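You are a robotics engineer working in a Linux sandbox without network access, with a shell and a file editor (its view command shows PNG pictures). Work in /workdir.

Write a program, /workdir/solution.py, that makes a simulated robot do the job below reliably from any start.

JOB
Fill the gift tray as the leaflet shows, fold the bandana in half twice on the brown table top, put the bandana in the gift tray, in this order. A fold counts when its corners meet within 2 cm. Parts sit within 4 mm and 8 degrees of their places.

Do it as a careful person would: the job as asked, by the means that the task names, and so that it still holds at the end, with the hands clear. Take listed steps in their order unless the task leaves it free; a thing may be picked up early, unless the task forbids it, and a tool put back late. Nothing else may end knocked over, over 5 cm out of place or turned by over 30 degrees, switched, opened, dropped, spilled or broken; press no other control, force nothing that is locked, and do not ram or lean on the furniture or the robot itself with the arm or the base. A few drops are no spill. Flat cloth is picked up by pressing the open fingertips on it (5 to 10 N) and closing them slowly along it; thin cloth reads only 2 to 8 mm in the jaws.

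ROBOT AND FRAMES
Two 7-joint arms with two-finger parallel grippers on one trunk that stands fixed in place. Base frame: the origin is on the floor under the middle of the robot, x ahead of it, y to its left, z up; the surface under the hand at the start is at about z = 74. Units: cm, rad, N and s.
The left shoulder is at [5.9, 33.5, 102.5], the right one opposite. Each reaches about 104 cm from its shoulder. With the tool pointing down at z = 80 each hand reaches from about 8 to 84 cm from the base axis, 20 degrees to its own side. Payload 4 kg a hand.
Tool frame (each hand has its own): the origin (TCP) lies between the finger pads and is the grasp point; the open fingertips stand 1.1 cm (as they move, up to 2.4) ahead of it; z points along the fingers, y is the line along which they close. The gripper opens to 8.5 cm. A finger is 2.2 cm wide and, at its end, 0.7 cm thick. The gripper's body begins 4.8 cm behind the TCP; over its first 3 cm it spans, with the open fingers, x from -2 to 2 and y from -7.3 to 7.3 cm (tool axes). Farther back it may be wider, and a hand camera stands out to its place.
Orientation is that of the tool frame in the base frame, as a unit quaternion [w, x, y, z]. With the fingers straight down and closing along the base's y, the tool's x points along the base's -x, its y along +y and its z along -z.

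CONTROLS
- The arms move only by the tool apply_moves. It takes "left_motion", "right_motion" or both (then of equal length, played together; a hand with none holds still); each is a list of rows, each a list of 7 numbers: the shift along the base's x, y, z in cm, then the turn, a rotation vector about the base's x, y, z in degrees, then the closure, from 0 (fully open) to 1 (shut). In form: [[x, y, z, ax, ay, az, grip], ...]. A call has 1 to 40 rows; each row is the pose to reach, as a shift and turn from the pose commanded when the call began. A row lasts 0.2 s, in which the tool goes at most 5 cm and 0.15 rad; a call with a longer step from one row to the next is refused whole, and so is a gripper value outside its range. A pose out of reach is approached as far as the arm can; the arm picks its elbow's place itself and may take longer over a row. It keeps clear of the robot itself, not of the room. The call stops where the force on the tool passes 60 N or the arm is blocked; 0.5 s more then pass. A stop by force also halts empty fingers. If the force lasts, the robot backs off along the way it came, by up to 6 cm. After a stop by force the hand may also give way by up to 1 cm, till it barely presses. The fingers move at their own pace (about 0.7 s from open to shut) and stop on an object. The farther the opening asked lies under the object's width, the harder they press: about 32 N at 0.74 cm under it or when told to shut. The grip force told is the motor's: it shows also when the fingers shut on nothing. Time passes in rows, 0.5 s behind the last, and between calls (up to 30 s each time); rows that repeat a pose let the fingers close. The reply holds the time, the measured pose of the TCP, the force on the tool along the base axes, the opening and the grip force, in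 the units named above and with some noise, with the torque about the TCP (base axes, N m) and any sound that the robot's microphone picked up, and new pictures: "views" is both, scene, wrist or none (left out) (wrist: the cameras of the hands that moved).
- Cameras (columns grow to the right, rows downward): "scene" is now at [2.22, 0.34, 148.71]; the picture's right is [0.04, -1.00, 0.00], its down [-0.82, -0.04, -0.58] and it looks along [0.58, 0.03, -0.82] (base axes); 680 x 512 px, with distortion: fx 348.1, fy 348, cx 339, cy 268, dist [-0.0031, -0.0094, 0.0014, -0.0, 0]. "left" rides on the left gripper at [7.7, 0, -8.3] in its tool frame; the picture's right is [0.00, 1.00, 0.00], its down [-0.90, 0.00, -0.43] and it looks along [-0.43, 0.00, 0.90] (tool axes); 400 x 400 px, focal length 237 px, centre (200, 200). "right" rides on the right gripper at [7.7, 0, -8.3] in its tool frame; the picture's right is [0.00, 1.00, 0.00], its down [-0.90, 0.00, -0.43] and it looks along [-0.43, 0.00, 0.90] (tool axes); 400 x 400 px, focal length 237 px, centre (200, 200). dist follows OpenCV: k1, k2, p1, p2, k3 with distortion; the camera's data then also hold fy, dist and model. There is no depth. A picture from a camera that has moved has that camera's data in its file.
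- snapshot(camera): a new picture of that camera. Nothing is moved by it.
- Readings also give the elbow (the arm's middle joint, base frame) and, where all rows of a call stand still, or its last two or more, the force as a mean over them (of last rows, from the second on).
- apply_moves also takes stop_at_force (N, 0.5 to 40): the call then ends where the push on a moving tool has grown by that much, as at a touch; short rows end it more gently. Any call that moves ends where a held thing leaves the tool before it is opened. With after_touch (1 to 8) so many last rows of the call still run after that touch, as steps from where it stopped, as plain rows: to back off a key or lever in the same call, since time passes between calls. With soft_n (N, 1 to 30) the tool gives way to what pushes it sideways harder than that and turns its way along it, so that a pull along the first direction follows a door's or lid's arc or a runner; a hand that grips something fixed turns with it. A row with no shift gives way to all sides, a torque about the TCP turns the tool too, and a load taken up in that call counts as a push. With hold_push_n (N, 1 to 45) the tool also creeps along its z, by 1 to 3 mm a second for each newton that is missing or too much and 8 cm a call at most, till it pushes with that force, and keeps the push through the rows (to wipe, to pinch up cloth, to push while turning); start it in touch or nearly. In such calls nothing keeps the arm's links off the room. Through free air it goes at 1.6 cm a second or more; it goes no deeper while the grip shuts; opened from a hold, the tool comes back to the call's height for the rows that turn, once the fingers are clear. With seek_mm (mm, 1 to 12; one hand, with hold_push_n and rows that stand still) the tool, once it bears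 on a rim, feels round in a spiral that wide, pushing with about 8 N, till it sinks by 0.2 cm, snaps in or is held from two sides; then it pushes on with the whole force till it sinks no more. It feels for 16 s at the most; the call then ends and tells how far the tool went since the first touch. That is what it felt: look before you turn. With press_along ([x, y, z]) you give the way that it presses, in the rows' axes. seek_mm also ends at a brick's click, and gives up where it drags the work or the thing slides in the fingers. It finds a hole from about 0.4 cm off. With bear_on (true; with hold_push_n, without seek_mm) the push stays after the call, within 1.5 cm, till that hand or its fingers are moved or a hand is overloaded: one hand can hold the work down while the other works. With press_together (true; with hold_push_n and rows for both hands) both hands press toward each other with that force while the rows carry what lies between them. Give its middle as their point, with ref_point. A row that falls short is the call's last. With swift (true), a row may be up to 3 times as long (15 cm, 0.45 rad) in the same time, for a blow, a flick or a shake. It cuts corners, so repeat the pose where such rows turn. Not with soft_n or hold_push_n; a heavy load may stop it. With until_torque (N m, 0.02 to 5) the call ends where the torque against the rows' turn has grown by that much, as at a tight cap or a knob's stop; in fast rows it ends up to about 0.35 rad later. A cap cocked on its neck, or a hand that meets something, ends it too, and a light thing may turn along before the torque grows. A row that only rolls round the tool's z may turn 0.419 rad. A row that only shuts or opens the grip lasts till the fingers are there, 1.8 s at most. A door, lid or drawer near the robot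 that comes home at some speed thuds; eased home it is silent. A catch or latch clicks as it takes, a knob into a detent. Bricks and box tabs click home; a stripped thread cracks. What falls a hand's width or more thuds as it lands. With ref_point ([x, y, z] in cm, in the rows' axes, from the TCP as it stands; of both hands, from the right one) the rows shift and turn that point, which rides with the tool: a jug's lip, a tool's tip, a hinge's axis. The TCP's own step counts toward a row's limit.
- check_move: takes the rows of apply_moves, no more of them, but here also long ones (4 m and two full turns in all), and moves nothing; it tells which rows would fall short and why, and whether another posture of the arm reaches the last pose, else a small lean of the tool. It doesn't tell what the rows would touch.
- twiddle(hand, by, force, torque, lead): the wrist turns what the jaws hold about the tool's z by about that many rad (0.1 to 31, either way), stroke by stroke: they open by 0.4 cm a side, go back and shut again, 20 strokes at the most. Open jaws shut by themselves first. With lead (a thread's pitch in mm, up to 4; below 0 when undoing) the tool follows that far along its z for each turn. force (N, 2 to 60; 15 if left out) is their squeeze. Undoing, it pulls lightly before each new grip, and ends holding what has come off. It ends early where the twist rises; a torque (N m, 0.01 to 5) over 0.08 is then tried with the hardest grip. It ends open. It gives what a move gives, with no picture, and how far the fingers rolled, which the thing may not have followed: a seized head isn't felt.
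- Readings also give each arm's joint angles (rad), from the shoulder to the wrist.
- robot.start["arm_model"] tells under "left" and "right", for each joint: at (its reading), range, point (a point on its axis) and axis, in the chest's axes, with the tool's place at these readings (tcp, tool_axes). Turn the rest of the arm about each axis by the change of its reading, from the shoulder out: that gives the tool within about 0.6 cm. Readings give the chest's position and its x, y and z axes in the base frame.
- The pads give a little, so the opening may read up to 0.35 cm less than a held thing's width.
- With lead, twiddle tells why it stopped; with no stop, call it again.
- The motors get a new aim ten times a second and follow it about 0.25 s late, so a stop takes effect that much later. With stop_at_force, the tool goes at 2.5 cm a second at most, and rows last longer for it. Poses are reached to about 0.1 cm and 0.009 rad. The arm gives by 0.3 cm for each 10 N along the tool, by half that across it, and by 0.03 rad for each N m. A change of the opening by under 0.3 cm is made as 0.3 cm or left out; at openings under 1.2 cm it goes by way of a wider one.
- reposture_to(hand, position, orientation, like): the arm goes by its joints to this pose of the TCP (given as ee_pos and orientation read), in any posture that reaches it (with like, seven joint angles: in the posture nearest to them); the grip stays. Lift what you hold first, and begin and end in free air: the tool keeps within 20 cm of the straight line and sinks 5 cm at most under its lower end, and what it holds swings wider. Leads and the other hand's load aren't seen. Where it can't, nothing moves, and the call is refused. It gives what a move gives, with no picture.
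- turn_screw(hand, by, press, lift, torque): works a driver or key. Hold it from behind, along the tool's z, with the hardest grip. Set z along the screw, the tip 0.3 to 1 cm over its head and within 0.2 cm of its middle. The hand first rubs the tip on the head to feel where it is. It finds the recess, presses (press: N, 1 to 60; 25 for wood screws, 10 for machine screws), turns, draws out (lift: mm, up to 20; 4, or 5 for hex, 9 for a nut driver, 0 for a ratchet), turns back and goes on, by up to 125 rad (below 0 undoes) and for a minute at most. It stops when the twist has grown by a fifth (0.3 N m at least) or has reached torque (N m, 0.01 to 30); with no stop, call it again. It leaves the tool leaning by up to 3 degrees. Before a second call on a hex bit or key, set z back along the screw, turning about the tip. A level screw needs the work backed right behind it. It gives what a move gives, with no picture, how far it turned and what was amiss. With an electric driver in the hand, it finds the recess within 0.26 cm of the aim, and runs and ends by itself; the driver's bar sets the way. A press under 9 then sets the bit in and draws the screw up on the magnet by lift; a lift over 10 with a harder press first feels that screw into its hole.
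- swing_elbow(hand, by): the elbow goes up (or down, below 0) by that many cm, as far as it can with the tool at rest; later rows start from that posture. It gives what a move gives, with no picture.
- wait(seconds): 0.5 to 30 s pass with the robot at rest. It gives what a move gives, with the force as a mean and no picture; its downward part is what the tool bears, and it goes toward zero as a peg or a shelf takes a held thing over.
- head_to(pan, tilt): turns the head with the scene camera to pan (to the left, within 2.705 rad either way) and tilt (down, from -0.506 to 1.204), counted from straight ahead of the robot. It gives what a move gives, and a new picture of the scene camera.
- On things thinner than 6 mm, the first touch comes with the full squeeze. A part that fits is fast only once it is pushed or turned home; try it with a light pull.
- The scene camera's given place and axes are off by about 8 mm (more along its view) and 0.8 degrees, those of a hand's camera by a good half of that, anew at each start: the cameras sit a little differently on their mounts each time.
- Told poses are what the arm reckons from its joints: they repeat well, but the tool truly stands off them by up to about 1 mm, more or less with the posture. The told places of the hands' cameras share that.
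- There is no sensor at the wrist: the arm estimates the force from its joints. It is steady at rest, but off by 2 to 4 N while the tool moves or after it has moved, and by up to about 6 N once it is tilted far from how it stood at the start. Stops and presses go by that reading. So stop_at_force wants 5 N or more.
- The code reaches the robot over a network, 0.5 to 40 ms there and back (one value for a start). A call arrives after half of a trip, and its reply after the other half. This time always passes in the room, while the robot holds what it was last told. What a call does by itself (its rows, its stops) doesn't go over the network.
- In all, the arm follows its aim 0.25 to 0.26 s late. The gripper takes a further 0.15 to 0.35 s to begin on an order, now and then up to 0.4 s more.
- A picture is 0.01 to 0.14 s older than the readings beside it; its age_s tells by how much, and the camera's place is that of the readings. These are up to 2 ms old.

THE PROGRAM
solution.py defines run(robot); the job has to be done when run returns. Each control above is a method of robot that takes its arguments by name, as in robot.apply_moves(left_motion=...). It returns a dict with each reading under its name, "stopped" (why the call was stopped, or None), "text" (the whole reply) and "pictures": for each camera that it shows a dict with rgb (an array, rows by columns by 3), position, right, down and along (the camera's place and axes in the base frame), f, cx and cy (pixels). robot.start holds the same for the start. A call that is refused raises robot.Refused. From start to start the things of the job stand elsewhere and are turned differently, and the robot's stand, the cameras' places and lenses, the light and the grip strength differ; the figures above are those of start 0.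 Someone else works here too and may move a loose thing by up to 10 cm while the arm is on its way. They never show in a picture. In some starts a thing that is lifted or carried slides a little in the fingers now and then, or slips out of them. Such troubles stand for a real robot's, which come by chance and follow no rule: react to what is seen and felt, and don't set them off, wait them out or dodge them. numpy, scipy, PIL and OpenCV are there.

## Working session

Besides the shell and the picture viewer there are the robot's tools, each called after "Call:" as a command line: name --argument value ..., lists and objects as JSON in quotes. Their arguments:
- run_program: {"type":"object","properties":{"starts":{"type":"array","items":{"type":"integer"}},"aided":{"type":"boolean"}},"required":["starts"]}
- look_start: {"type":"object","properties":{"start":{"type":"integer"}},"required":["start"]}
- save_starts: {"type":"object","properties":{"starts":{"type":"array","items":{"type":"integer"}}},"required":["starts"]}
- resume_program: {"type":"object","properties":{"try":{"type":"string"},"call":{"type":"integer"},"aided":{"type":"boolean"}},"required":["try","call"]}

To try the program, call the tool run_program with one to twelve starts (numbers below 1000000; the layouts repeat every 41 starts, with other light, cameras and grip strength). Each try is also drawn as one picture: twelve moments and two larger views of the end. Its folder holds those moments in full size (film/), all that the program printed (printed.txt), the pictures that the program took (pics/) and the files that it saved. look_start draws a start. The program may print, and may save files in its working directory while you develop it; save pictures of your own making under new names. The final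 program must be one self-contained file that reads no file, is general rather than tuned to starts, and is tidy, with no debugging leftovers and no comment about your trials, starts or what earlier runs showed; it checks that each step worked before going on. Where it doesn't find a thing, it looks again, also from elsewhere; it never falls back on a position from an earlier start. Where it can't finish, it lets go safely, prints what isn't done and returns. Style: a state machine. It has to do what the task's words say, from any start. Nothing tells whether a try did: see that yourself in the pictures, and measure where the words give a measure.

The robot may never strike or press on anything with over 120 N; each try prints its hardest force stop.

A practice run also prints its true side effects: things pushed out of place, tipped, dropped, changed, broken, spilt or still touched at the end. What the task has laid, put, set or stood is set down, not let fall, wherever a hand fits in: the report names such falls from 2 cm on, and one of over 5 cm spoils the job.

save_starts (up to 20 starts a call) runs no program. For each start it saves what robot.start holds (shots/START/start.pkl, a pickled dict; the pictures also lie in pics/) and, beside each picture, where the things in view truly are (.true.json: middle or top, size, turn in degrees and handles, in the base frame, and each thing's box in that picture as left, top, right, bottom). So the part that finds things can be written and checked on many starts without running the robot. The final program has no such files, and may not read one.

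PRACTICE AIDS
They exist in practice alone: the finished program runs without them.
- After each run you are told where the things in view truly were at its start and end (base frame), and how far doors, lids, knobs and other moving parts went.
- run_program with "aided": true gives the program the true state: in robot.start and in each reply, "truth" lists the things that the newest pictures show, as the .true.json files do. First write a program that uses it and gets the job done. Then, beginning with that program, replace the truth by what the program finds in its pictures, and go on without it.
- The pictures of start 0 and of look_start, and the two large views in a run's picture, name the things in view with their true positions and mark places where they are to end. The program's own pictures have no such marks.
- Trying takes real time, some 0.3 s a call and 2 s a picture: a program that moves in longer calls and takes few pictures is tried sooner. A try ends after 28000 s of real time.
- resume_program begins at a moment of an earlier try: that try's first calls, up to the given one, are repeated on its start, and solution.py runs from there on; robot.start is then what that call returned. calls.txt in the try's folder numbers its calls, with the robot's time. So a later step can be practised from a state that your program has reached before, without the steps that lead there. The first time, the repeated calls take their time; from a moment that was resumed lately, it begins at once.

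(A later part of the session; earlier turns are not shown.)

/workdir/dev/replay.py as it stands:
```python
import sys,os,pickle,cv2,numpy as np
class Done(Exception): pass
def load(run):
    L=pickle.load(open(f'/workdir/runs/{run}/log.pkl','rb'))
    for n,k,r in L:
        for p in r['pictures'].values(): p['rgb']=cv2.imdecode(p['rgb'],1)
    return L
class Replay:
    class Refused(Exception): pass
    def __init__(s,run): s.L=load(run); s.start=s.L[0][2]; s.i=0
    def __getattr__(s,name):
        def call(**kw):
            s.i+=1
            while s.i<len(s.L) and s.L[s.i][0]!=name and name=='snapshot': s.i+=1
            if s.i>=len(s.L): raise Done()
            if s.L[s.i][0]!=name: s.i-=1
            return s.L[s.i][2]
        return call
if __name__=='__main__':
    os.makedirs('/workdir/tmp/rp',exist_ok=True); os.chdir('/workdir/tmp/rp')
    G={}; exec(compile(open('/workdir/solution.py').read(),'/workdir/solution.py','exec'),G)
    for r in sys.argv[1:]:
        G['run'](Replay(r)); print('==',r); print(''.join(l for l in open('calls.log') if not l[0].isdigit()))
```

```bash
cd /workdir; cat dev/wrap.py; cat dev/e_cloth.py; cat dev/e_parts.py; cat dev/build.sh; cat tmp/queue.txt
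```

```text
# ---- development only
import pickle, time, traceback, sys
np.set_printoptions(precision=2, suppress=True, linewidth=200)
NM={'gift tray':'tray','divider bar':'divider','velvet insert':'insert','hand cream pot':'pot','gold scarf ring':'gold ring','silver scarf ring':'silver ring','leaflet':'leaflet','bandana':'bandana',**{c+' miniature':c for c in POCKET_X}}
class Logged:
    def __init__(s, robot):
        s.r=robot; s.log=[]; s.truth={}; s.start=robot.start; s.Refused=robot.Refused; s.n=0; s.f=open('calls.log','w'); s.keep('start',{},robot.start); s.t0=time.time()
    def keep(s,name,kw,rep):
        for t in rep.get('truth',[]):
            if 'top' not in t: s.truth[NM.get(t['name'],t['name'])]=t
        r=dict(rep); r['pictures']={k:{**p,'rgb':cv2.imencode('.png',np.asarray(p['rgb']))[1]} for k,p in rep.get('pictures',{}).items()}
        s.log.append((name,kw,r))
    def __getattr__(s,name):
        def call(**kw):
            rep=getattr(s.r,name)(**kw); s.keep(name,kw,rep); s.n+=1
            line=f"{s.n} {name[:5]} t{rep.get('time_s',0):.1f} r{time.time()-s.t0:.0f} "+' '.join(f'{k}={v}' for k,v in kw.items() if 'motion' not in k)
            for h in HANDS:
                if h+'_motion' in kw and h+'_ee_pos' in rep: line+=f" {h[0]}[{len(kw[h+'_motion'])}] {np.array(rep[h+'_ee_pos'])} F{rep[h+'_force']} w{rep[h+'_gripper_width']} g{rep[h+'_grasp_force']} q{np.round(rep[h+'_joint angles'],1)[[2,5,6]]}"
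            if name=='reposture_to': line=line[:30]+str(np.array(rep[kw['hand']+'_joint angles']))
            s.f.write(line+' '+str(rep.get('stopped') or '')[:90]+'\n'); s.f.flush()
            return rep
        return call
class Tee:
    def __init__(s,f): s.f=f; s.o=sys.stdout
    def write(s,t): s.f.write(t)
    def flush(s): s.f.flush()
def compare(scene,truth):
    for t,p in scene.placed.items():
        if t.name in truth and t.name!='leaflet':
            u=truth[t.name]; per=360/len(t.spins)
            print('  err',t.name,(p.p[:2]-u['centre'][:2]),round((heading(p.R[:,0])-u['yaw']+per/2)%per-per/2,1) if per>20 else '')
_run=globals().get('run')
def run(robot):
    global LOG
    LOG=Logged(robot); out=sys.stdout; sys.stdout=Tee(LOG.f); end='ok'
    try: (globals().get('exp') or _run)(LOG)
    except Exception: end=traceback.format_exc().strip().split('\n')[-1][-200:]; traceback.print_exc(file=sys.stdout)
    finally:
        sys.stdout=out; pickle.dump(LOG.log,open('log.pkl','wb')); LOG.f.close()
        print(end[:100]); print('\n'.join(l for l in open('calls.log').read().split('\n') if l.startswith('!'))[-900:])
P=dict(wait=6,n=9,g1=0,g2=0,l2=1,hs=(90,),turns=(0,),tilts=(15,30),sides=(-1,),ls=((0,20),(-10,30),(-20,40)),turns2=True,k2=0,w1=4,d1=0,t1=30,w2=6.5,d2=-.5,a2=3.5,b2=2.2,p2=dict(left=25,right=10),t2=30,in3=5.5,p3=10,t3=8)
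def fm(v): return ' '.join('%.1f'%x for x in v)
def probe(tag,crease=0):
    """truth of the bandana's corners: along the heading from them to the cloth's middle"""
    if 'truth' not in LOG.start and 'bandana' not in LOG.truth: return
    LOG.snapshot(camera='scene' if tag=='hang' else 'right'); t=LOG.truth['bandana']; c=np.array(t['own_corners']); d=norm(c[:,None]-c[None],axis=2)
    order=np.argsort(c[:,2]); w=[[r for _,_,r in LOG.log if 'left_gripper_width' in r][-1][h+'_gripper_width'] for h in HANDS]
    if d.max()>20:
        pairs=sorted([(d[i,j],i,j) for i in range(4) for j in range(i)])[:2]
        print('!',tag,'pairs',*['%.1f(%s)'%(x,fm(c[i]-c[j])) for x,i,j in pairs],'top',t['top_z'],*[x for x in w if x<2])
    else: q=(c-c.mean(0))@frame(yaw=crease+180).R; print('!',tag,'%.1f'%d.max(),'al',fm(q[:,0]),'sd',fm(q[:,1]),*(['z',fm(q[:,2])] if np.ptp(q[:,2])>.6 else []),'top',t['top_z'],*[x for x in w if x<2])
def moved(crease=None):
    global BEFORE
    if 'truth' not in LOG.start and 'bandana' not in LOG.truth: return
    LOG.snapshot(camera='right'); c=np.array(LOG.truth['bandana']['own_corners'])
    if crease is None: BEFORE=c; return
    r=[r for _,_,r in LOG.log if 'left_gripper_width' in r][-1]; w,x,y,z=r['right_orientation']; R=Rotation.from_quat([x,y,z,w]).as_matrix(); d=towards(crease.take[3])
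    a,b=(BEFORE-crease.take[:3])@d,(c-crease.take[:3])@d
    print('! pinch at',fm(a),'in',fm(np.abs(a)-np.abs(b)),'tilt %.2f'%np.degrees(R[:,2]@d),'w',*[r[h+'_gripper_width'] for h in crease.hands])
import os,json,fcntl
def job():
    with open('/workdir/tmp/queue.txt','r+') as f:
        fcntl.flock(f,fcntl.LOCK_EX); L=f.read().strip().split('\n'); f.seek(0); f.truncate(); f.write('\n'.join(L[1:]))
    print('! job',L[0]); return L[0]
def setup(robot):
    if 'arm_model' not in robot.start: robot.start={**robot.start,'arm_model':pickle.load(open('/workdir/shots/0/start.pkl','rb'))['arm_model']}
    global body,scene,RB
    RB=robot; body=Body(robot); scene=Scene(body)
    for h in HANDS: body.asked[h]=0 if body.holds(h) else min(8.5,body.width(h))
def state(s):
    global F
    st=pickle.load(open(f'/workdir/tmp/state_{s}.pkl','rb'))
    for n,(m,c,b) in st['cams'].items(): k=body.cameras[n]; k.mount,k.calibrated,k.brown=m,c,b
    scene.placed[scene.leaflet]=Frame(*st['leaflet']); t=st['truth']['gift tray']; scene.placed[scene.tray]=frame(*t['centre'][:2],TABLE,t['yaw'])
    scene.cloth_middle=at_height(np.mean(st['truth']['bandana']['own_corners'],0),TABLE); lp=scene.placed[scene.leaflet].p
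    scene.table=cv2.convexHull(np.vstack([st['table'][:,0],lp[:2],(lp[0],scene.cloth_middle[1])]).astype(np.float32))
    for n in PARTS: h=scene.things[SEATS[n].host]; scene.placed[scene.things[n]]=scene.placed[h]@SEATS[n].pose; scene.hosts[scene.things[n]]=h
    if 'bandana' not in RB.truth: RB.truth['bandana']=st['truth']['bandana']
    F=Folder(body,scene)
def rep(step,layers):
    for k in range(4):
        if step(k): break
        print('! again')
    probe(step.__name__,F.leading)
def cloth(a=0,b=3):
    for step,layers in ((F.first_fold,2),(F.second_fold,4),(F.stow,4))[a:b]: rep(step,layers)
def exp(robot):
    setup(robot); exec(job(),globals())
def at(place,leading): F.place,F.leading=vec(*place,TABLE),leading
def only_pinch(**kw):
    state(3); at((58,4),180); P.update(kw); F.lift_and_lay=F.let_go=lambda *a:1/0; F.second_fold(0)
def corners(): body.view('right'); return np.array(RB.truth['bandana']['own_corners'])
def cyc(push,n=8,w0=6,a=7.7,d=0,roll=0,pitch=0,back=6):
    c=corners(); S,T=(c[1]+c[2])/2,(c[0]+c[3])/2; f=level(T-S); e=np.cross(f,UP); m=at_height((S+T)/2,TABLE+.2)-e*a+f*d
    Y=nearest_turn(heading(f)-90,180,180); arm=body.arms['right']
    def st(w,p): return arm.braced(Stance.by_tips(m-UP*(.03*p-1.1*abs(np.sin(np.radians(pitch)))),Y,(f*roll+e*pitch),w),p)
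    body.move('right',st(w0,0).but(by=1*UP)); body.send(dict(right=[st(w0,0),st(w0,push),st(w0,push)]),{}); F0=body.reading['right_force'][2]
    body.send(dict(right=[st(w,push) for w in np.linspace(w0,0,n+1)[1:]]+[st(0,push)]*2),{}); F1=body.reading['right_force'][2]; w=body.width('right'); c1=corners()
    body.send(dict(right=[st(w,push) for w in np.linspace(0,w0+.5,back+1)[1:]]+[st(w0+.5,push)]*2+[st(w0+.5,0).but(by=UP)]),{}); c2=corners()
    i=(c-c1)@f*np.sign((c-m)@f); j=(c-c2)@f*np.sign((c-m)@f)
    print('!',(push,n,w0,a,d),'F%.0f %.0f'%(F0,F1),w,'in',fm(i),'rest',fm(j))
def squeeze(s,spin=0):
    st={h:body.stance(h) for h in HANDS}; e=level(st['left'].p-st['right'].p)
    body.go({h:[Stance(x.p-e*k*s/2,x.yaw+k*spin,x.lean,0)] for (h,x),k in zip(st.items(),(1,-1))},step=.4); probe('squeezed')
    st={h:body.stance(h) for h in HANDS}
    body.go({h:[x.but(opening=2.4,by=.5*UP)] for h,x in st.items()}); body.go({h:[x.but(opening=2.4,by=-4*x.tool.R[:,2]+k*4*UP) for k in (0,1)] for h,x in st.items()},step=2.5); scene.park('left'); probe('fold1')
def f2(b=2,**kw): state(3); at((58,4),180); scene.park('left'); body.can_go_together=lambda w:True; P.update(kw); cloth(1,b)
def close_test():
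    state(3); out=[]
    for far,hd in (('left',270),('left',225),('left',180),('right',90),('right',135)):
        for gap,l0,l1 in ((11.3,15,15),(11.3,10,10),(11.3,5,5),(9,15,15),(9,10,10)):
            cr=Crease(body,{'left':(-gap/2,l0,1),'right':(gap/2,-l1,-1)},6,(55,2,84,hd,0),[],[]); W=cr.ways([cr.take],6)
            m={}
            for h,(s,) in W.items():
                t=body.tool(h); mid=body.stance(h).mix(s.but(by=12*level(s.p-cr.take[:3])),.5); rows=[mid,s.but(by=12*level(s.p-cr.take[:3])),s]
                m[h+'_motion']=[[*(x.p-t.p).tolist(),*turn_of(x.tool.R@t.R.T).tolist(),.3] for x in rows]
            r=RB.r.check_move(**m); print(hd,gap,l0,l1,{k:v for k,v in r.items() if k!='pictures'})
def op(**kw):
    state(3); at((58,4),180); scene.park('left'); P.update(hs=(90,),sides=(-1,),ls=((0,15),)); P.update(kw); body.can_go_together=lambda w:True
    F.lift_and_lay=F.let_go=lambda *a:1/0; send=body.send
    def send2(rows,o):
        if rows.get('left') and rows['left'][-1].opening==0 and len(rows['left'])>8:
            r=send({h:w[:-2] for h,w in rows.items()},o); print('! F',*[body.reading[h+'_force'] for h in HANDS],*[body.reading[h+'_grasp_force'] for h in HANDS]); return r
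        return send(rows,o)
    body.send=send2
    F.second_fold(0)
def seq(lift=0,tip=.2,wl=7,pl=0,go=False,nl=5,**kw):
    state(3); at((58,4),180); scene.park('left'); P.update(hs=(90,),sides=(-1,),ls=((0,15),)); P.update(kw); body.can_go_together=lambda w:True
    if not go: F.lift_and_lay=F.let_go=lambda *a:1/0
    pinch=F.pinch
    def pinch2(crease,closing,push,least):
        one=lambda h,o: Crease(body,{h:crease.hands[h]},o,crease.take,crease.lift,crease.lay)
        R,Lh=one('right',crease.opening),one('left',wl)
        pinch(R,closing,push,least); print('! top',RB.truth['bandana']['top_z'])
        if lift: body.go(R.ways([crease.take+(0,0,lift,0,0)]),step=1); moved(R)
        body.view('left'); t=crease.take+(0,0,tip,0,0); arm=body.arms['left']
        body.go(Lh.ways([t+(0,0,.6,0,0)],wl),step=1.5); body.view('left')
        rows=[arm.braced(Lh.ways([t],w)['left'][0],pl) for w in [wl,wl,*np.linspace(wl,0,nl+1)[1:],0]]
        body.send({'left':rows+Lh.ways([t+(0,0,.3,0,0)])['left']*2},{}); moved(crease); body.view('left')
        return True
    F.pinch=pinch2; cloth(1,2)
def seq2(ps=(25,12),order=('left','right'),go=False,ws=None,**kw):
    state(3); at((58,4),180); scene.park('left'); P.update(hs=(90,),sides=(-1,),ls=((0,15),)); P.update(kw); body.can_go_together=lambda w:True
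    if not go: F.lift_and_lay=F.let_go=lambda *a:1/0
    pinch=F.pinch
    def pinch2(crease,closing,push,least):
        for i,(h,p) in enumerate(zip(order,ps)):
            pinch(Crease(body,{h:crease.hands[h]},ws[i] if ws else crease.opening,crease.take,crease.lift,crease.lay),closing,p,least); body.view('left')
        return True
    F.pinch=pinch2; cloth(1,2)
def exp(robot):
    body=Body(robot); scene=Scene(body); H=Handler(body,scene)
    scene.survey()
    shift=H.tray_shift()
    if shift is not None:
        print('! shift',shift); H.slide_tray(shift); scene.confirm(scene.tray,scene.look(scene.placed[scene.tray].p,24))
    for name in PARTS:
        thing=scene.things[name]
        for k in range(7):
          try:
            if thing not in scene.placed: scene.locate(thing)
            t0=time.time(); plan=H.devise(thing,H.seat_goals(thing))
            if plan: plan.final=True
            else: plan=H.devise(thing,H.free_goals(thing))
            print('  devise',round(time.time()-t0,1))
            if plan is None: print('! no plan',name); return
            if not H.take(plan): continue
            if plan.final and H.seat(): break
            H.set_down()
          except Trouble as e:
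            print('!',str(e)[:150])
            if H.grip is None or body.holds('right'): return
            scene.last_seen[thing]=body.tool('right').p; H.grip=None; body.grip('right',8.5)
        else: print('! no take',name); return
        view=body.view('right'); host=scene.hosts[thing]; scene.confirm(host,view); seat=SEATS[name]
        if not scene.confirm(thing,view): print('! not seated',name); return
        print('  sits',name,((scene.placed[host]@seat.pose).inv@scene.placed[thing]).p)
    scene.park('right')
cd /workdir; cat src/*.py dev/wrap.py "$@" > solution.py; python3 -m py_compile solution.py
```

```bash
cd /workdir; cat src/a_geom.py src/b_things.py src/d_motion.py
```

```text
import functools
import heapq
import itertools

import cv2
import numpy as np
from scipy import ndimage
from scipy.spatial.transform import Rotation

# ---------------------------------------------------------------- geometry

UP = np.array([0., 0., 1.])
norm = np.linalg.norm


def vec(*values):
    return np.array(values, float)


def unit(v):
    return np.asarray(v, float) / max(norm(v), 1e-9)


def at_height(p, z):
    return vec(p[0], p[1], z)


def at_level(points, z):
    return np.c_[points[:, :2], np.full(len(points), z)]


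def level(v):
    return unit(at_height(v, 0))


def heading(v):
    return np.degrees(np.arctan2(v[1], v[0]))


def towards(degrees):
    return vec(np.cos(np.radians(degrees)), np.sin(np.radians(degrees)), 0)


def turn(rotation_vector):
    """The rotation matrix of a rotation vector in degrees."""
    return cv2.Rodrigues(np.radians(np.asarray(rotation_vector, float)))[0]


def turn_of(matrix):
    return Rotation.from_matrix(matrix).as_rotvec(degrees=True)


def angle_between(a, b):
    return np.degrees(np.arccos(np.clip(unit(a) @ unit(b), -1, 1)))


def nearest_turn(angle, reference, period=360):
    return angle + period * round((reference - angle) / period)


class Frame:
    """A rigid placement: frame(points) maps points out of it, a @ b chains two."""

    def __init__(self, p=(0, 0, 0), R=np.eye(3)):
        self.p, self.R = np.array(p, float), np.array(R, float)

    def __call__(self, points):
        return np.asarray(points, float) @ self.R.T + self.p

    def __matmul__(self, other):
        return Frame(self(other.p), self.R @ other.R)

    @property
    def inv(self):
        return Frame(-self.R.T @ self.p, self.R.T)

    def shifted(self, by):
        return Frame(self.p + by, self.R)

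    def turned(self, rotation_vector):
        """Turned about its own origin, by a vector in the outer axes."""
        return Frame(self.p, turn(rotation_vector) @ self.R)


def frame(x=0., y=0., z=0., yaw=0.):
    return Frame((x, y, z), turn((0, 0, yaw)))


class Solid:
    """An upright box or cylinder in the frame of the thing that it belongs to."""

    def __init__(self, x, y, size, z0, z1, colour=None, bore=0.):
        self.round, self.bore = np.isscalar(size), bore
        sx, sy = (size, size) if self.round else size
        self.mid, self.half = vec(x, y, (z0 + z1) / 2), vec(sx, sy, z1 - z0) / 2
        self.colour = colour

    def distance(self, points):
        """How far the points lie outside; below zero inside."""
        q = np.abs(points - self.mid)
        if self.round:
            q = np.stack([np.hypot(q[..., 0], q[..., 1]), q[..., 2]], -1) - self.half[1:]
        else:
            q = q - self.half
        return norm(np.maximum(q, 0), axis=-1) + np.minimum(q.max(-1), 0)

    def hides(self, points, eye, grow=0.):
        """Whether the solid lies between each point and the eye."""
        o, d, half = points - self.mid, eye - points, self.half + grow
        d = np.where(np.abs(d) < 1e-9, 1e-9, d)
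        a, b = (-half - o) / d, (half - o) / d
        enter, leave = np.minimum(a, b).max(1), np.maximum(a, b).min(1)
        if self.round:
            dd, od = (d[:, :2] ** 2).sum(1), (o * d)[:, :2].sum(1)
            root = np.sqrt(np.maximum(od ** 2 - dd * ((o[:, :2] ** 2).sum(1) - half[0] ** 2), 0))
            enter, leave = np.maximum(enter, (-od - root) / dd), np.minimum(leave, (root - od) / dd)
        return np.minimum(leave, 1) > np.maximum(enter, 0)

    def grown(self, by):
        size = 2 * (self.half[0] if self.round else self.half[:2]) + 2 * by
        return Solid(*self.mid[:2], size, self.mid[2] - 1.1 * self.half[2], self.mid[2] + 1.1 * self.half[2], self.colour, self.bore - 2 * by)

    def skin(self, step):
        """Points on the surface, and the outward area vector that each stands for."""
        def spread(half):
            n = max(2, int(round(2 * half / step)))
            return ((np.arange(n) + .5) / n * 2 - 1) * half, 2 * half / n
        rows = []
        for axis in [2] if self.round else range(3):
            i, j = (axis + 1) % 3, (axis + 2) % 3
            (us, du), (vs, dv) = spread(self.half[i]), spread(self.half[j])
            for u, v, side in itertools.product(us, vs, (-1, 1)):
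                if not self.round or self.bore / 2 <= np.hypot(u, v) < self.half[0]:
                    rows.append(np.r_[np.roll([side * self.half[axis], u, v], axis), np.roll([side * du * dv, 0, 0], axis)])
        if self.round:
            (arcs, du), (zs, dv) = spread(np.pi * self.half[0]), spread(self.half[2])
            for arc, z in itertools.product(arcs, zs):
                out = towards(np.degrees(arc / self.half[0]))
                rows.append(np.r_[out * self.half[0] + z * UP, out * du * dv])
        return np.array(rows)[:, :3] + self.mid, np.array(rows)[:, 3:]


def line(a, b, step=.3):
    """An edge as rows of point and direction."""
    a, b = vec(*a), vec(*b)
    n = int(np.clip(norm(b - a) / step, 2, 24))
    margin = min(.25 / norm(b - a), .3)
    return np.c_[a + np.linspace(margin, 1 - margin, n)[:, None] * (b - a), np.tile(unit(b - a), (n, 1))]


def circle(x, y, z, diameter):
    a = np.linspace(0, 2 * np.pi, int(8 + 8 * diameter), endpoint=False)
    c, s = np.cos(a), np.sin(a)
    return np.c_[x + c * diameter / 2, y + s * diameter / 2, 0 * a + z, -s, c, 0 * a]


def rectangle(x, y, z, size):
    corners = [(x + i * size[0] / 2, y + j * size[1] / 2, z) for i, j in ((-1, -1), (1, -1), (1, 1), (-1, 1))]
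    return np.vstack([line(corners[k - 1], corners[k]) for k in range(4)])


def box_edges(size, z0, z1):
    posts = [line((i * size[0] / 2, j * size[1] / 2, z0), (i * size[0] / 2, j * size[1] / 2, z1))
             for i in (-1, 1) for j in (-1, 1)]
    return np.vstack([rectangle(0, 0, z0, size), rectangle(0, 0, z1, size)] + posts)


# ---------------------------------------------------------------- the things (cm)

TABLE = 74.
TRAY_SIZE, TRAY_HEIGHT, TRAY_WALL = (21.8, 28.4), 3., .4
SLOT_Y, INSERT_Y, BED_Y = 6.93, 10.86, -3.9       # the divider, the insert and the bandana in the tray
INSERT_TOP, POCKET_DEPTH, WELL_DEPTH = 3.8, 1.6, 1.6
POCKET_X = {'yellow': -8.2, 'green': -5.1, 'blue': -2., 'pink': 1.1}
WELL_X, PEG_X, PEG_TOP, RING_HEIGHT = 4.75, 8.39, 6.6, 1.5
CLOTH_SIDE, DOT_PITCH = 33., 2.82


class Thing:
    """A rigid thing: its shape and its looks.

    solids are its body, looks the coloured shapes by which it is found, edges the lines by which it is
    measured, spins the turns about its upright axis that leave it as it was, and rests the ways it may lie
    other than upright."""

    def __init__(self, name, solids, edges, spins=(0,), looks=None, grain=.45, rests=()):
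        self.name, self.solids, self.edges, self.spins = name, solids, np.vstack(edges), spins
        self.looks, self.grain, self.rests = looks or solids, grain, [Frame(), *rests]
        self.radius = norm(solids[0].mid[:2]) + norm(solids[0].half[:2])
        self.points = np.vstack([solid.skin(.7)[0] for solid in solids] + [self.edges[::2, :3]])

    def distance(self, points, pose):
        local = pose.inv(points)
        return np.min([solid.distance(local) for solid in self.solids], 0)


def lying(rotation_vector, height):
    return Frame(height * UP, turn(rotation_vector))


def make_things():
    """Each thing stands on the origin of its own frame."""
    (width, length), any_spin = TRAY_SIZE, range(0, 360, 15)
    walls = [Solid(side * (width - TRAY_WALL) / 2, 0, (TRAY_WALL, length), 0, TRAY_HEIGHT) for side in (-1, 1)]
    walls += [Solid(0, side * (length - TRAY_WALL) / 2, (width, TRAY_WALL), 0, TRAY_HEIGHT) for side in (-1, 1)]
    ribs = [(i * 10.25, SLOT_Y + j * .85) for i in (-1, 1) for j in (-1, 1)]
    things = [
        Thing('tray', walls + [Solid(0, 0, TRAY_SIZE, 0, TRAY_WALL)] + [Solid(x, y, (.5, .4), 0, TRAY_HEIGHT) for x, y in ribs],
              [box_edges((21.86, 28.4), 0, TRAY_HEIGHT)],
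              looks=[Solid(0, 0, TRAY_SIZE, 0, TRAY_HEIGHT, 'pale')], grain=2.),
        Thing('divider', [Solid(0, 0, (20.9, 1.2), 0, 3.6, 'gold')], [box_edges((20.9, 1.22), 0, 3.56)], (0, 180), grain=.8,
              rests=[lying((90, 0, 0), .6)]),
        Thing('insert', [Solid(0, 0, (20, 5.6), 0, INSERT_TOP, 'red'), Solid(PEG_X, 0, 1.5, INSERT_TOP, PEG_TOP, 'red')],
              [box_edges((20, 5.56), 0, INSERT_TOP), circle(WELL_X, 0, INSERT_TOP, 3.3), circle(PEG_X, 0, PEG_TOP, 1.5)]
              + [rectangle(x, 0, INSERT_TOP, (2.48, 1.67)) for x in POCKET_X.values()]
              + [circle(x, -1.85, INSERT_TOP, 1.2) for x in POCKET_X.values()], grain=1.),
        Thing('pot', [Solid(0, 0, 3.2, 0, 3.3)], [circle(0, 0, 0, 3.15), circle(0, 0, 3.2, 3.22)], any_spin,
              looks=[Solid(0, 0, 3.2, 2.2, 3.2, 'pale')], rests=[lying((90, 0, 0), 1.6)]),
        Thing('leaflet', [Solid(0, 0, (42, .4), 0, 29.7)], [line((-21, 0, 0), (21, 0, 0))])]
    for colour in POCKET_X:
        body, cap = Solid(0, 0, (2.4, 1.6), 0, 3.5, {'yellow': 'gold', 'pink': 'red'}.get(colour, colour)), Solid(0, 0, 1.3, 3.5, 5, 'gold')
        things.append(Thing(colour, [body, cap], [box_edges((2.37, 1.53), 0, 3.43), circle(0, 0, 4.93, 1.3)], (0, 180),
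                            rests=[lying((90, 0, 0), .8), lying((0, 90, 0), 1.2)]))
    for name, looks in (('gold ring', Solid(0, 0, 2.6, .4, RING_HEIGHT, 'gold', 1.5)), ('silver ring', Solid(0, 0, 2.7, 1.4, 1.45, 'pale', 1.8))):
        things.append(Thing(name, [Solid(0, 0, 2.6, 0, RING_HEIGHT)], [circle(0, 0, 1.46, 2.61), circle(0, 0, 1.46, 1.93)],
                            any_spin, looks=[looks], grain=.3, rests=[lying((90, 0, 0), 1.3)]))
    return {thing.name: thing for thing in things}


# ---------------------------------------------------------------- moving

HANDS, WIDE_OPEN = ('left', 'right'), 8.5
FINGERS_DOWN = np.diag([-1., 1., -1.])
WRIST_TO_TCP, ARM_SPAN = 30.95, (28., 71.5)        # the span from shoulder to wrist in which the arm works well
RESTING_JOINTS = [-.4, .35, .9, 1.7, -.3, 1.2, .3]


class Trouble(Exception):
    """A step that did not work."""


class Stance:
    """A tool pose as its TCP, its yaw (counted on past a full turn) and the lean of the fingers, with the opening."""

    def __init__(self, p, yaw, lean=(0, 0), opening=WIDE_OPEN):
        self.p, self.yaw, self.lean, self.opening = vec(*p), float(yaw), vec(*lean[:2]), opening

    @classmethod
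    def of(cls, tool, near_yaw, opening):
        fingers = tool.R[:, 2]
        lean = level(fingers) * angle_between(fingers, -UP)
        upright = turn(np.cross(lean, UP)).T @ tool.R @ FINGERS_DOWN
        return cls(tool.p, nearest_turn(heading(upright[:, 0]), near_yaw), lean, opening)

    @classmethod
    def by_tips(cls, tips, yaw, lean, opening):
        stance = cls(tips, yaw, lean, opening)
        return stance.but(by=-stance.tool.R[:, 2] * tip_reach(opening))

    @property
    def tool(self):
        return Frame(self.p, turn((self.lean[1], -self.lean[0], 0)) @ turn((0, 0, self.yaw)) @ FINGERS_DOWN)

    def but(self, by=(0, 0, 0), z=None, opening=None):
        p = self.p + by
        return Stance(p if z is None else at_height(p, z), self.yaw, self.lean, self.opening if opening is None else opening)

    def mix(self, other, t):
        return Stance(self.p + (other.p - self.p) * t, self.yaw + (other.yaw - self.yaw) * t,
                      self.lean + (other.lean - self.lean) * t, self.opening + (other.opening - self.opening) * t)

    def steps_to(self, other, step):
        turning = np.hypot(other.yaw - self.yaw, 1.3 * norm(other.lean - self.lean))
        return max(1, int(np.ceil(max(norm(other.p - self.p) / step, turning / min(8, 3 + 4 * step)) - 1e-6)))


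class Arm:
    """The kinematics of one arm, to try a way in thought before going it."""

    def __init__(self, start, hand):
        model, chest = start['arm_model'][hand], Frame(start['chest position'], np.array(start['chest axes']).T)
        self.zero, self.range = vec(*model['at']), np.array(model['range'])
        self.pivots, self.axes = chest(model['point']), [unit(chest.R @ axis) for axis in model['axis']]
        self.tool = chest @ Frame(model['tcp'], Rotation.from_matrix(np.array(model['tool_axes']).T).as_matrix())
        self.shoulder = vec(5.9, 33.5 if hand == 'left' else -33.5, 102.5)

    def bearing(self, p):
        return heading(p - self.shoulder)

    def span(self, tool):
        return norm(tool.p - WRIST_TO_TCP * tool.R[:, 2] - self.shoulder)

    def stance(self, tool, opening):
        """The stance of this tool pose that keeps the last joint nearest to its middle."""
        return Stance.of(tool, self.bearing(tool.p) + 180, opening)

    def braced(self, stance, push):
        """The stance to ask for so that the arm, which gives up and outward, takes this one under a downward push."""
        outward = level(stance.p - self.shoulder) * push
        return Stance(stance.p - .024 * outward - .075 * push * UP, stance.yaw, stance.lean - .05 * outward[:2], stance.opening)

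    def forward(self, q):
        R, shift, pivots, axes = np.eye(3), np.zeros(3), [], []
        for pivot, axis, angle in zip(self.pivots, self.axes, q - self.zero):
            pivots.append(R @ pivot + shift)
            axes.append(R @ axis)
            R = R @ cv2.Rodrigues(axis * angle)[0]
            shift = pivots[-1] - R @ pivot
        p = R @ self.tool.p + shift
        return p, R @ self.tool.R, np.vstack([np.cross(axes, p - np.array(pivots)).T, 30 * np.array(axes).T])

    def follow(self, q, stances):
        """The joint angles at the end of a way through these stances; None where the arm can't go it."""
        q = vec(*q)
        slack = np.minimum(np.minimum(q - self.range[:, 0], self.range[:, 1] - q) - .03, .08)
        for a, b in zip(stances, stances[1:]):
            n = int(np.ceil(a.steps_to(b, 5) / 2))
            for goal in (a.mix(b, (k + 1) / n).tool for k in range(n)):
                for _ in range(10):
                    p, R, J = self.forward(q)
                    miss = np.r_[goal.p - p, 30 * cv2.Rodrigues(goal.R @ R.T)[0].ravel()]
                    if norm(miss) < .15:
                        break
                    q += J.T @ np.linalg.solve(J @ J.T + .5 * np.eye(6), miss * min(1, 6 / norm(miss)))
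                else:
                    return None
                if (q < self.range[:, 0] + slack).any() or (q > self.range[:, 1] - slack).any():
                    return None
        return q


class Body:
    """The robot: its arms, its cameras and its latest readings."""

    def __init__(self, robot):
        self.robot, self.reading = robot, robot.start
        self.arms = {hand: Arm(robot.start, hand) for hand in HANDS}
        self.cameras = {name: Camera() for name in HANDS + ('scene',)}
        self.asked = {hand: WIDE_OPEN for hand in HANDS}

    def joints(self, hand):
        return self.reading[hand + '_joint angles']

    def width(self, hand):
        return self.reading[hand + '_gripper_width']

    def holds(self, hand):
        return self.reading[hand + '_grasp_force'] > 3 and self.width(hand) > .12

    def tool(self, hand):
        w, x, y, z = self.reading[hand + '_orientation']
        return Frame(self.reading[hand + '_ee_pos'], Rotation.from_quat([x, y, z, w]).as_matrix())

    def stance(self, hand):
        tool, roll = self.tool(hand), np.degrees(self.joints(hand)[6]) * (1 if hand == 'right' else -1)
        return Stance.of(tool, self.arms[hand].bearing(tool.p) + 180 + roll, self.asked[hand])

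    def can_go(self, hand, way):
        return self.arms[hand].follow(self.joints(hand), [self.stance(hand)] + way) is not None

    def view(self, name):
        self.reading = {**self.reading, **self.robot.snapshot(camera=name)}
        picture, camera = self.reading['pictures'][name], self.cameras[name]
        if name in HANDS:
            return View(picture, camera, self.tool(name), self.width(name))
        return View(picture, camera, limbs=np.vstack([self.limbs(hand) for hand in HANDS]))

    def limbs(self, hand):
        """Points along an arm, from the trunk to the hand."""
        shoulder, tool = self.arms[hand].shoulder, self.tool(hand)
        joints = [shoulder * (0, .3, 1), shoulder, self.reading[hand + '_elbow'], tool((0, 0, -WRIST_TO_TCP)), tool((0, 0, -5))]
        return np.vstack([np.linspace(a, b, 12) for a, b in zip(joints, joints[1:])])

    def go(self, ways, step=4.5, rest=0, **options):
        """Takes each hand through its list of stances, all in step. Tells why the move was stopped, or None."""
        rows, last = {hand: [] for hand in ways}, {hand: self.stance(hand) for hand in ways}
        for goals in zip(*ways.values()):
            n = max(last[hand].steps_to(goal, step) for hand, goal in zip(ways, goals))
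            for hand, goal in zip(ways, goals):
                rows[hand] += [last[hand].mix(goal, (k + 1) / n) for k in range(n)]
                last[hand] = goal
        rows = {hand: rows[hand] + [last[hand]] * rest for hand in ways}
        while any(rows.values()):
            now = {hand: self.stance(hand) for hand in ways}
            n = min(sum(1 for _ in itertools.takewhile(lambda s: abs(s.yaw - now[hand].yaw) < 160, rows[hand][:40])) for hand in ways)
            stopped = self.send({hand: rows[hand][:n] for hand in ways}, options)
            if stopped:
                return stopped
            if not options and any(norm(self.tool(hand).p - rows[hand][n - 1].p) > 1.5 for hand in ways):
                return 'the arm fell short'
            rows = {hand: rows[hand][n:] for hand in ways}
        return None

    def motions(self, rows):
        tools = {hand: self.tool(hand) for hand in rows}
        return {hand + '_motion': [[*(s.p - tool.p).tolist(), *turn_of(s.tool.R @ tool.R.T).tolist(),
                                    float(np.clip(1 - s.opening / WIDE_OPEN, 0, 1))] for s in rows[hand]] for hand, tool in tools.items()}

    def send(self, rows, options):
        self.reading = self.robot.apply_moves(**self.motions(rows), **options)
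        self.asked.update({hand: stances[-1].opening for hand, stances in rows.items()})
        return self.reading['stopped']

    def can_go_together(self, ways):
        """Asks the robot whether the arms can go these ways in step without meeting."""
        text = self.robot.check_move(**self.motions(ways))['text']
        print('  check', text[:200])  #D
        return 'every row is in reach' in text

    def move(self, hand, *way, **settings):
        """A move through free air, which has to arrive."""
        stopped = self.go({hand: way}, **settings)
        if stopped:
            raise Trouble(f'the {hand} hand was stopped: {stopped}')

    def reposture(self, hand, stance):
        """Takes an arm by its joints to a stance at its side, which also undoes any winding up of its joints."""
        x, y, z, w = Rotation.from_matrix(stance.tool.R).as_quat().tolist()
        self.reading = self.robot.reposture_to(hand=hand, position=stance.p.tolist(), orientation=[w, x, y, z], like=RESTING_JOINTS)

    def grip(self, hand, opening):
        return self.go({hand: [self.stance(hand).but(opening=opening)]})
```

```bash
cd /workdir; cat src/e_scene.py
```

```text
# ---------------------------------------------------------------- knowing where things are

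CRUISE = 89.                                        # the TCP's height on its way over the table
PARTS = ('divider', 'insert', 'yellow', 'green', 'blue', 'pink', 'pot', 'gold ring', 'silver ring')


def hand_points(opening):
    """Points on the fingers, and on the rest of the hand with its camera, in the tool frame."""
    fingers = []
    for back in (0, .6, 1.3, 2, 2.8, 3.6, 4.4, 5.2, 6, 7):
        thick, half = np.interp(back, (0, 3.6, 4.6, 6), (.75, 1.45, 2.6, 3.1)), np.interp(back, (3.2, 4.2), (1.1, 1.9))
        fingers += [(x * half, side * (opening / 2 + y * thick), tip_reach(opening) - back)
                    for x in (-1, 0, 1) for y in (0, .5, 1) for side in (-1, 1)]
    palm = list(itertools.product((-2, 0, 2), (-2, 0, 2), (-4.8,))) + list(itertools.product((-4, 0, 4), (-6.5, -3, 0, 3, 6.5), (-8,)))
    camera = list(itertools.product((5.8, 7.7, 9.7), (-1.8, 0, 1.8), (-7.5, -11)))
    wrist = [(7.5 * x, 5 * y, z) for x, y, _ in map(towards, range(0, 360, 30)) for z in (-13, -18, -24)]
    return np.array(fingers), np.array(palm + camera + wrist, float)


def in_reach_of_view(spots):
    return (np.abs(spots[:, 0] - 70) < 45) & (np.abs(spots[:, 1] + 8) < 78)


class Scene:
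    """Where the things are, and the looks and ways by which the hands find them."""

    def __init__(self, body):
        self.body, self.things = body, make_things()
        self.placed, self.hosts = {}, {}            # each thing's pose, and for a seated part what it sits in
        self.last_seen = {}
        self.tray, self.insert, self.leaflet = (self.things[name] for name in ('tray', 'insert', 'leaflet'))

    def others(self, *things):
        return {thing: pose for thing, pose in self.placed.items() if thing not in things}

    def put(self, thing, pose):
        """Notes a thing's new pose; what sits in it goes along."""
        if thing in self.placed:
            change = pose @ self.placed[thing].inv
            for rider in [rider for rider, host in self.hosts.items() if host is thing]:
                self.put(rider, change @ self.placed[rider])
        self.placed[thing] = pose

    def riders(self, thing):
        direct = [rider for rider, host in self.hosts.items() if host is thing]
        return direct + [further for rider in direct for further in self.riders(rider)]

    def clearance(self, points, *ignored):
        """The least distance from the points to any thing but the ignored ones, up to 3 cm."""
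        least, middle = 3., points.mean(0)
        extent = norm((points - middle)[:, :2], axis=1).max()
        for thing, pose in self.others(*ignored).items():
            if thing is self.leaflet or norm((pose.p - middle)[:2]) < extent + thing.radius + 5:
                least = min(least, thing.distance(points, pose).min())
        return least

    def floor(self, spots):
        """The height of what a thing would rest on at these places: the tray's floor or the table."""
        if self.tray not in self.placed:
            return TABLE
        local = self.placed[self.tray].inv(np.c_[spots[:, :2], np.zeros(len(spots))])
        return TABLE + TRAY_WALL * (np.abs(local[:, :2]) < np.divide(TRAY_SIZE, 2)).all(1)

    def on_table(self, points):
        """Whether the points lie over the stretch of table that the things first took up."""
        return all(cv2.pointPolygonTest(self.table, p, False) > 0 for p in points[:, :2].astype(float).tolist())

    def on_bare_table(self, points):
        return self.on_table(points) and all(cv2.pointPolygonTest(self.cloth_outline, p, True) < -3 for p in points[:, :2].astype(float).tolist())

    # ---- ways

    def off_the_leaflet(self, stance):
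        """The stance, drawn back from the leaflet far enough for the hand to turn there."""
        if self.leaflet not in self.placed:
            return stance
        pose = self.placed[self.leaflet]
        offset, back = stance.p - pose.p, level(pose.R[:, 2])
        near = offset @ back + 13 - .45 * (stance.p[2] - 8 - TABLE)
        return stance.but(by=-back * near) if near > 0 and abs(offset @ pose.R[:, 0]) < 36 else stance

    def way(self, start, goal, cruise=CRUISE):
        """Up, across and down from one stance to another."""
        low, high = (stance.but(z=max(stance.p[2], cruise)) for stance in (start, goal))
        way = [low, self.off_the_leaflet(low), self.off_the_leaflet(high).but(opening=goal.opening), high, goal]
        return [b for a, b in zip([start] + way, way) if norm(a.p - b.p) + abs(a.yaw - b.yaw) > .05] or [goal]

    def travel(self, hand, goal, cruise=CRUISE, rest=1):
        self.body.move(hand, *self.way(self.body.stance(hand), goal, cruise), rest=rest)

    def park(self, *hands):
        """Takes hands out to their sides, clear of the things and of the head's view."""
        for hand in hands:
            now, p = self.body.stance(hand), vec(26, 68 if hand == 'left' else -68, 100)
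            if now.p[2] < 95:
                self.body.move(hand, *self.way(now, self.off_the_leaflet(now.but(z=96))))
            self.body.reposture(hand, Stance(p, self.body.arms[hand].bearing(p) + 180))

    def look(self, point, height, yaw=None, hand='right'):
        """A picture from over a point, with the wrist turned as near to yaw (from the arm's bearing) as it can be."""
        arm, now = self.body.arms[hand], self.body.stance(hand)
        bearing, outward = arm.bearing(point), level(point - arm.shoulder)
        yaw = np.clip(now.yaw - bearing, 50, 310) if yaw is None else yaw
        for lean, spin in sorted(itertools.product((0, 10, 20, 30, 40, 50, -15), (0, 30, -30, 70, -70, 120, -120)),
                                 key=lambda choice: 2.5 * abs(choice[0]) + abs(choice[1])):
            stance = Stance(point, bearing + yaw + spin, outward * lean, now.opening)
            stance = stance.but(by=-stance.tool.R[:, 2] * height)
            if (ARM_SPAN[0] < arm.span(stance.tool) < ARM_SPAN[1]
                    and self.clearance(stance.tool(np.vstack(hand_points(now.opening)))) > 2
                    and self.body.can_go(hand, self.way(now, stance))):
                self.travel(hand, stance)
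                return self.body.view(hand)
        raise Trouble('there is no place to look from')

    # ---- finding

    def settle(self, views, thing, pose):
        """A resting thing's pose refined on the edges in the pictures, how many of them agree, and their share."""
        def refined(start):
            placed = {**self.placed, thing: start}
            agreeing, share = fit(views, placed, {thing: (start, ON_THE_TABLE)})[thing]
            return placed[thing], agreeing, share

        best = refined(pose)
        for _ in range(2):
            if not .3 < best[2] < .9:
                break
            shifts = [best[0].R @ towards(angle) * thing.grain / 2 for angle in range(0, 360, 90)]
            other = max((refined(best[0].shifted(at_height(shift, 0))) for shift in shifts), key=lambda result: result[1])
            if other[1] < 1.1 * best[1]:
                break
            best = other
        return best

    def find(self, thing, views, near=None, within=14., lying=False):
        """Searches the pictures for a thing, and keeps its pose if it shows well enough."""
        finder, refuted = Finder(thing, views, self.others(thing)), []

        def allowed(spots):
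            chosen = in_reach_of_view(spots) if near is None else norm((spots - near)[:, :2], axis=1) < within
            return np.all([chosen] + [norm((spots - spot)[:, :2], axis=1) > thing.radius for spot in refuted], 0)

        for _ in range(3):
            found = finder.search(allowed, self.floor if thing is not self.tray else lambda spots: TABLE, thing.rests if lying else None)
            if found is None:
                break
            _, coloured, pose = found
            flips = [pose, pose.turned((0, 0, 180))] if thing is self.insert else [pose]
            pose, agreeing, share = max((self.settle(views, thing, p) for p in flips), key=lambda result: result[1])
            print('  found', thing.name, round(found[0]), round(found[1], 2), agreeing, round(share, 2), pose.p, round(heading(pose.R[:, 0]), 1))  #D
            if coloured > .35 and share > (.78 if views[0].camera.calibrated and thing is not self.tray else .5) and agreeing >= 12:
                self.put(thing, pose)
                return True
            refuted.append(pose.p)
        return False

    def confirm(self, thing, view):
        """Whether the picture shows a thing where it is thought to be; if so, its pose is refined."""
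        pose, agreeing, share = self.settle([view], thing, self.placed[thing])
        print('  confirm', thing.name, agreeing, round(share, 2), pose.p - self.placed[thing].p)  #D
        if agreeing < 15 or share < (.55 if thing is self.tray else .68):
            return False
        self.put(thing, pose)
        return True

    def update(self, view, wanted=None):
        """Checks the wanted part and the loose ones in plain view; one that has been moved is sought, or else forgotten."""
        for thing in [self.things[name] for name in PARTS]:
            if thing in self.placed and thing not in self.hosts:
                points = self.placed[thing](thing.points)
                plain = norm(points.mean(0) - view.eye.p) < 32 and view.sees(points, self.others(thing)).mean() > .7
                if (plain or thing is wanted) and not self.confirm(thing, view):
                    self.last_seen[thing] = self.placed[thing].p
                    if not self.find(thing, [view], self.placed[thing].p):
                        print('! lost', thing.name)  #D
                        del self.placed[thing]

    def locate(self, thing):
        """Looks for a thing from place after place: first where it was, then all over the table."""
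        middle = (self.placed[self.leaflet].p + self.home) / 2
        near = self.last_seen.get(thing)
        places = [] if near is None else [(near, 17, None), (near, 24, 130)]
        places += [(middle + (dx, dy, 0), 26, yaw) for dx, dy, yaw in ((-16, 0, 100), (6, 8, 260), (-16, -22, 230), (-14, 22, 120))]
        views = []
        for point, height, yaw in places:
            views.append(self.look(at_height(point, TABLE), height, yaw))
            if self.find(thing, views[-2:], lying=near is not None):
                return
        raise Trouble(f'the {thing.name} is nowhere to be seen')

    def overview(self):
        """Finds the large things from the head, with both hands out of the way."""
        self.park(*HANDS)
        large = [self.things[name] for name in ('insert', 'divider', 'tray')]
        for pan, tilt in ((-.1, .95), (-.45, .85), (.25, 1.05)):
            self.body.robot.head_to(pan=pan, tilt=tilt)
            view = self.body.view('scene')
            if all([thing in self.placed or self.find(thing, [view]) for thing in large]):
                leaflet = find_leaflet(view, self.placed)
                if leaflet:
                    self.placed[self.leaflet] = leaflet
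                    return view
        raise Trouble('not found: ' + ', '.join(thing.name for thing in large + [self.leaflet] if thing not in self.placed))

    def calibrate(self, views, things):
        """Finds the error of a camera's mount from its pictures of large things."""
        camera, matches = views[0].camera, []
        rough = dict(self.placed)
        for view, thing in itertools.product(views, things):
            kept = self.placed[thing]
            if view.sees(kept(thing.points), {}).mean() > .75 and self.find(thing, [view], kept.p, 4):
                if self.placed[thing].R[:, 0] @ kept.R[:, 0] < 0 and thing is not self.insert:
                    self.placed[thing] = self.placed[thing].turned((0, 0, 180))
                if angle_between(self.placed[thing].R[:, 0], rough[thing].R[:, 0]) < 8:
                    matches.append(Match(view, thing, self.placed, 1))
                else:
                    self.placed[thing] = kept
        priors = {thing: (self.placed[thing], ON_THE_TABLE) for thing in things}
        for sigma in (40, 10, 3):
            solve(matches, self.placed, priors, sigma, camera)
        camera.calibrated = True
        for thing in things:
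            fit(views, self.placed, priors, camera, (3, 2))
            self.placed[thing] = self.settle(views, thing, self.placed[thing])[0]
        return fit(views, self.placed, priors, camera, (3, 2, 1.4, 1, 1))

    def survey(self):
        """Finds all things to a fraction of a millimetre, and the error of the right hand's camera with them."""
        overview = self.overview()
        middle, tray = self.placed[self.insert].p, self.placed[self.tray].p
        self.home = middle
        views = [self.look(tray, 27, 170), self.look(middle + (-3, -3, 0), 28, 80), self.look(middle, 14, 110),
                 self.look(middle, 14, 250), self.look(middle + (-3, 8, 0), 28, 280)]
        views[0].take_colours_from(self.placed[self.tray])
        result = self.calibrate(views, [self.insert, self.tray, self.things['divider']])
        print('mount', views[0].camera.mount, [(t.name, r) for t, r in result.items()])  #D
        if min(share for _, share in result.values()) < .55:
            raise Trouble('the pictures do not agree with one another')
        ribs = rib_signs(views, self.placed, self.tray)
        print('ribs', ribs)  #D
        if ribs < 1:
            self.placed[self.tray] = self.placed[self.tray].turned((0, 0, 180))
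        for name in ('green', 'blue', 'pink', 'yellow', 'pot', 'gold ring', 'silver ring'):
            self.find(self.things[name], views)
        known = [thing for thing in self.placed if thing is not self.leaflet]
        fit(views, self.placed, {thing: (self.placed[thing], ON_THE_TABLE) for thing in known}, views[0].camera, (2, 1.4, 1))
        print('mount', views[0].camera.mount)  #D
        self.map_table(overview)

    def map_table(self, overview):
        _, labels, blobs, _ = cv2.connectedComponentsWithStats(overview.cloth().astype(np.uint8))
        rows, columns = np.nonzero(labels == 1 + blobs[1:, cv2.CC_STAT_AREA].argmax())
        cloth = overview.ground(np.c_[columns, rows], TABLE)
        self.cloth_middle, far = cloth.mean(0), self.placed[self.leaflet].p[0]
        taken = np.vstack([cloth, (far, *self.cloth_middle[1:]), self.placed[self.leaflet].p]
                          + [pose(thing.points) for thing, pose in self.others(self.leaflet).items()])
        self.cloth_outline, self.table = (cv2.convexHull(points[:, :2].astype(np.float32)) for points in (cloth, taken))
        grid = np.array(list(itertools.product(range(25, 90, 3), range(-80, 30, 3), [TABLE])))
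        self.table_spots = np.array([spot for spot in grid if self.on_bare_table(spot[None])])
```

```bash
cd /workdir; ls runs | tail -12; ls runs/073*/ runs/073*/pics; cat dev/snaps.py; grep '^!' runs/073*/calls.log runs/072*/calls.log runs/074*/calls.log runs/075*/calls.log | cut -d: -f2-
```

```text
064_start3
065_start3
066_start3
067_start3
068_start3
069_start3
070_start3
071_start3
072_start3
073_start3
074_start3
075_start3
runs/073_start3/:
calls.log
calls.txt
film
film.png
log.pkl
pics
printed.txt
solution.py

runs/073_start3/pics:
263_right.json
263_right.png
266_right.json
266_right.png
270_right.json
270_right.png
272_right.json
272_right.png
274_right.json
274_right.png
275_left.json
275_left.png
277_right.json
277_right.png
280_right.json
280_right.png
281_left.json
281_left.png
284_scene.json
284_scene.png
286_right.json
286_right.png
291_right.json
291_right.png
import sys,os; sys.path.insert(0,'/workdir/dev')
from replay import *
run=sys.argv[1]; L=load(run); cols=int(sys.argv[2]); sc=float(sys.argv[3]); ims=[]
a,b=(int(x) for x in sys.argv[4].split(':')) if len(sys.argv)>4 else (0,9999)
for i,(n,k,r) in enumerate(L):
    if n=='snapshot' and a<=i<b:
        for p in r['pictures'].values():
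            im=cv2.resize(p['rgb'][:,:,::-1],(int(400*sc),int(400*sc)),interpolation=cv2.INTER_AREA if sc<1 else cv2.INTER_CUBIC); cv2.putText(im,str(i),(5,15),0,.5,(255,255,255),1); ims.append(im)
while len(ims)%cols: ims.append(ims[0]*0)
cv2.imwrite('/workdir/tmp/m.png',np.vstack([np.hstack(ims[i:i+cols]) for i in range(0,len(ims),cols)]))
! job seq2(a2=5,b2=2.2,ls=((0,25),),go=True)
! crease 6.2 [ 3.21  0.   -1.  ] [-6.01 25.    1.  ] [ 57.74   3.95 268.52] [ 51.     4.   268.52]
! pinch at -17.2 15.9 16.5 -16.9 in 3.1 2.7 3.1 3.3 tilt -0.08 w 0.39
! pinch at -14.2 13.2 13.4 -13.6 in -0.6 -1.1 -1.1 -0.8 tilt 0.03 w 0.36
! hang 4.9 al 0.2 0.0 -2.5 2.3 sd 0.9 -0.1 -0.7 -0.1 z -0.7 0.1 0.1 0.7 top 94.0 0.39 0.36
! laid 1.9 al 0.8 -0.3 -0.8 0.3 sd 0.5 -0.2 -0.6 0.3 top 78.5 0.39 0.36
! second_fold 1.9 al 0.8 -0.3 -0.8 0.4 sd 0.4 -0.2 -0.6 0.3 top 77.9
! job seq2(a2=3.5,ls=((0,20),),go=True)
! crease 5.4 [ 4.71  0.   -1.  ] [-5.61 20.    1.  ] [ 57.7    3.92 268.67] [ 51.     0.   268.67]
! pinch at -17.3 15.9 16.5 -16.9 in 3.6 2.7 3.0 3.9 tilt 0.10 w 0.31
! pinch at -13.7 13.2 13.5 -13.0 in -0.8 -0.8 -0.8 -1.1 tilt -0.23 w 0.31
! hang 3.6 al 0.4 0.8 -2.0 0.8 sd 1.4 -0.8 -1.1 0.6 z -0.8 0.4 0.3 0.2 top 93.8 0.31 0.31
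! laid 3.3 al 1.1 -0.4 -1.3 0.6 sd 1.2 -0.7 -1.2 0.7 top 78.5 0.31 0.31
! job f2(k2=1)
! crease 3.6 [ 4.68  0.   -1.  ] [-5.98 20.    1.  ] [ 57.74   4.47 271.21] [ 54.     8.   271.21]
! pinch at -16.4 16.8 17.4 -15.9 in 2.1 1.8 2.3 2.4 tilt -0.22 w 0.83 0.36
! hang 8.6 al 1.1 -1.8 -1.7 2.5 sd 1.5 4.1 -2.6 -3.0 z -0.6 -0.6 -0.5 1.8 top 92.6 0.83 0.36
! laid 8.0 al 2.1 -0.9 -0.2 -0.9 sd 1.9 4.5 -3.5 -2.9 top 78.2 0.83 0.36
! second_fold 8.0 al 2.2 -1.0 -0.3 -0.9 sd 1.8 4.6 -3.4 -2.9 top 76.9
! job f2(k2=1,p2=dict(right=10,left=25))
! crease 3.6 [ 4.67  0.   -1.  ] [-5.97 20.    1.  ] [ 57.74   4.44 271.18] [ 54.     8.   271.18]
! pinch at -16.4 16.8 17.4 -16.0 in 1.4 2.9 3.4 2.3 tilt 0.16 w 0.31 0.47
! hang 3.0 al 1.0 -0.8 -1.4 1.3 sd 0.7 -0.1 -0.0 -0.6 z -0.9 0.1 -0.1 1.0 top 92.5 0.31 0.36
! laid 2.4 al 1.3 -0.4 -0.8 -0.2 sd 0.8 -0.1 -0.4 -0.3 top 77.5 0.31 0.36
! second_fold 2.4 al 1.3 -0.5 -0.8 -0.1 sd 0.8 -0.1 -0.4 -0.3 top 75.9
```

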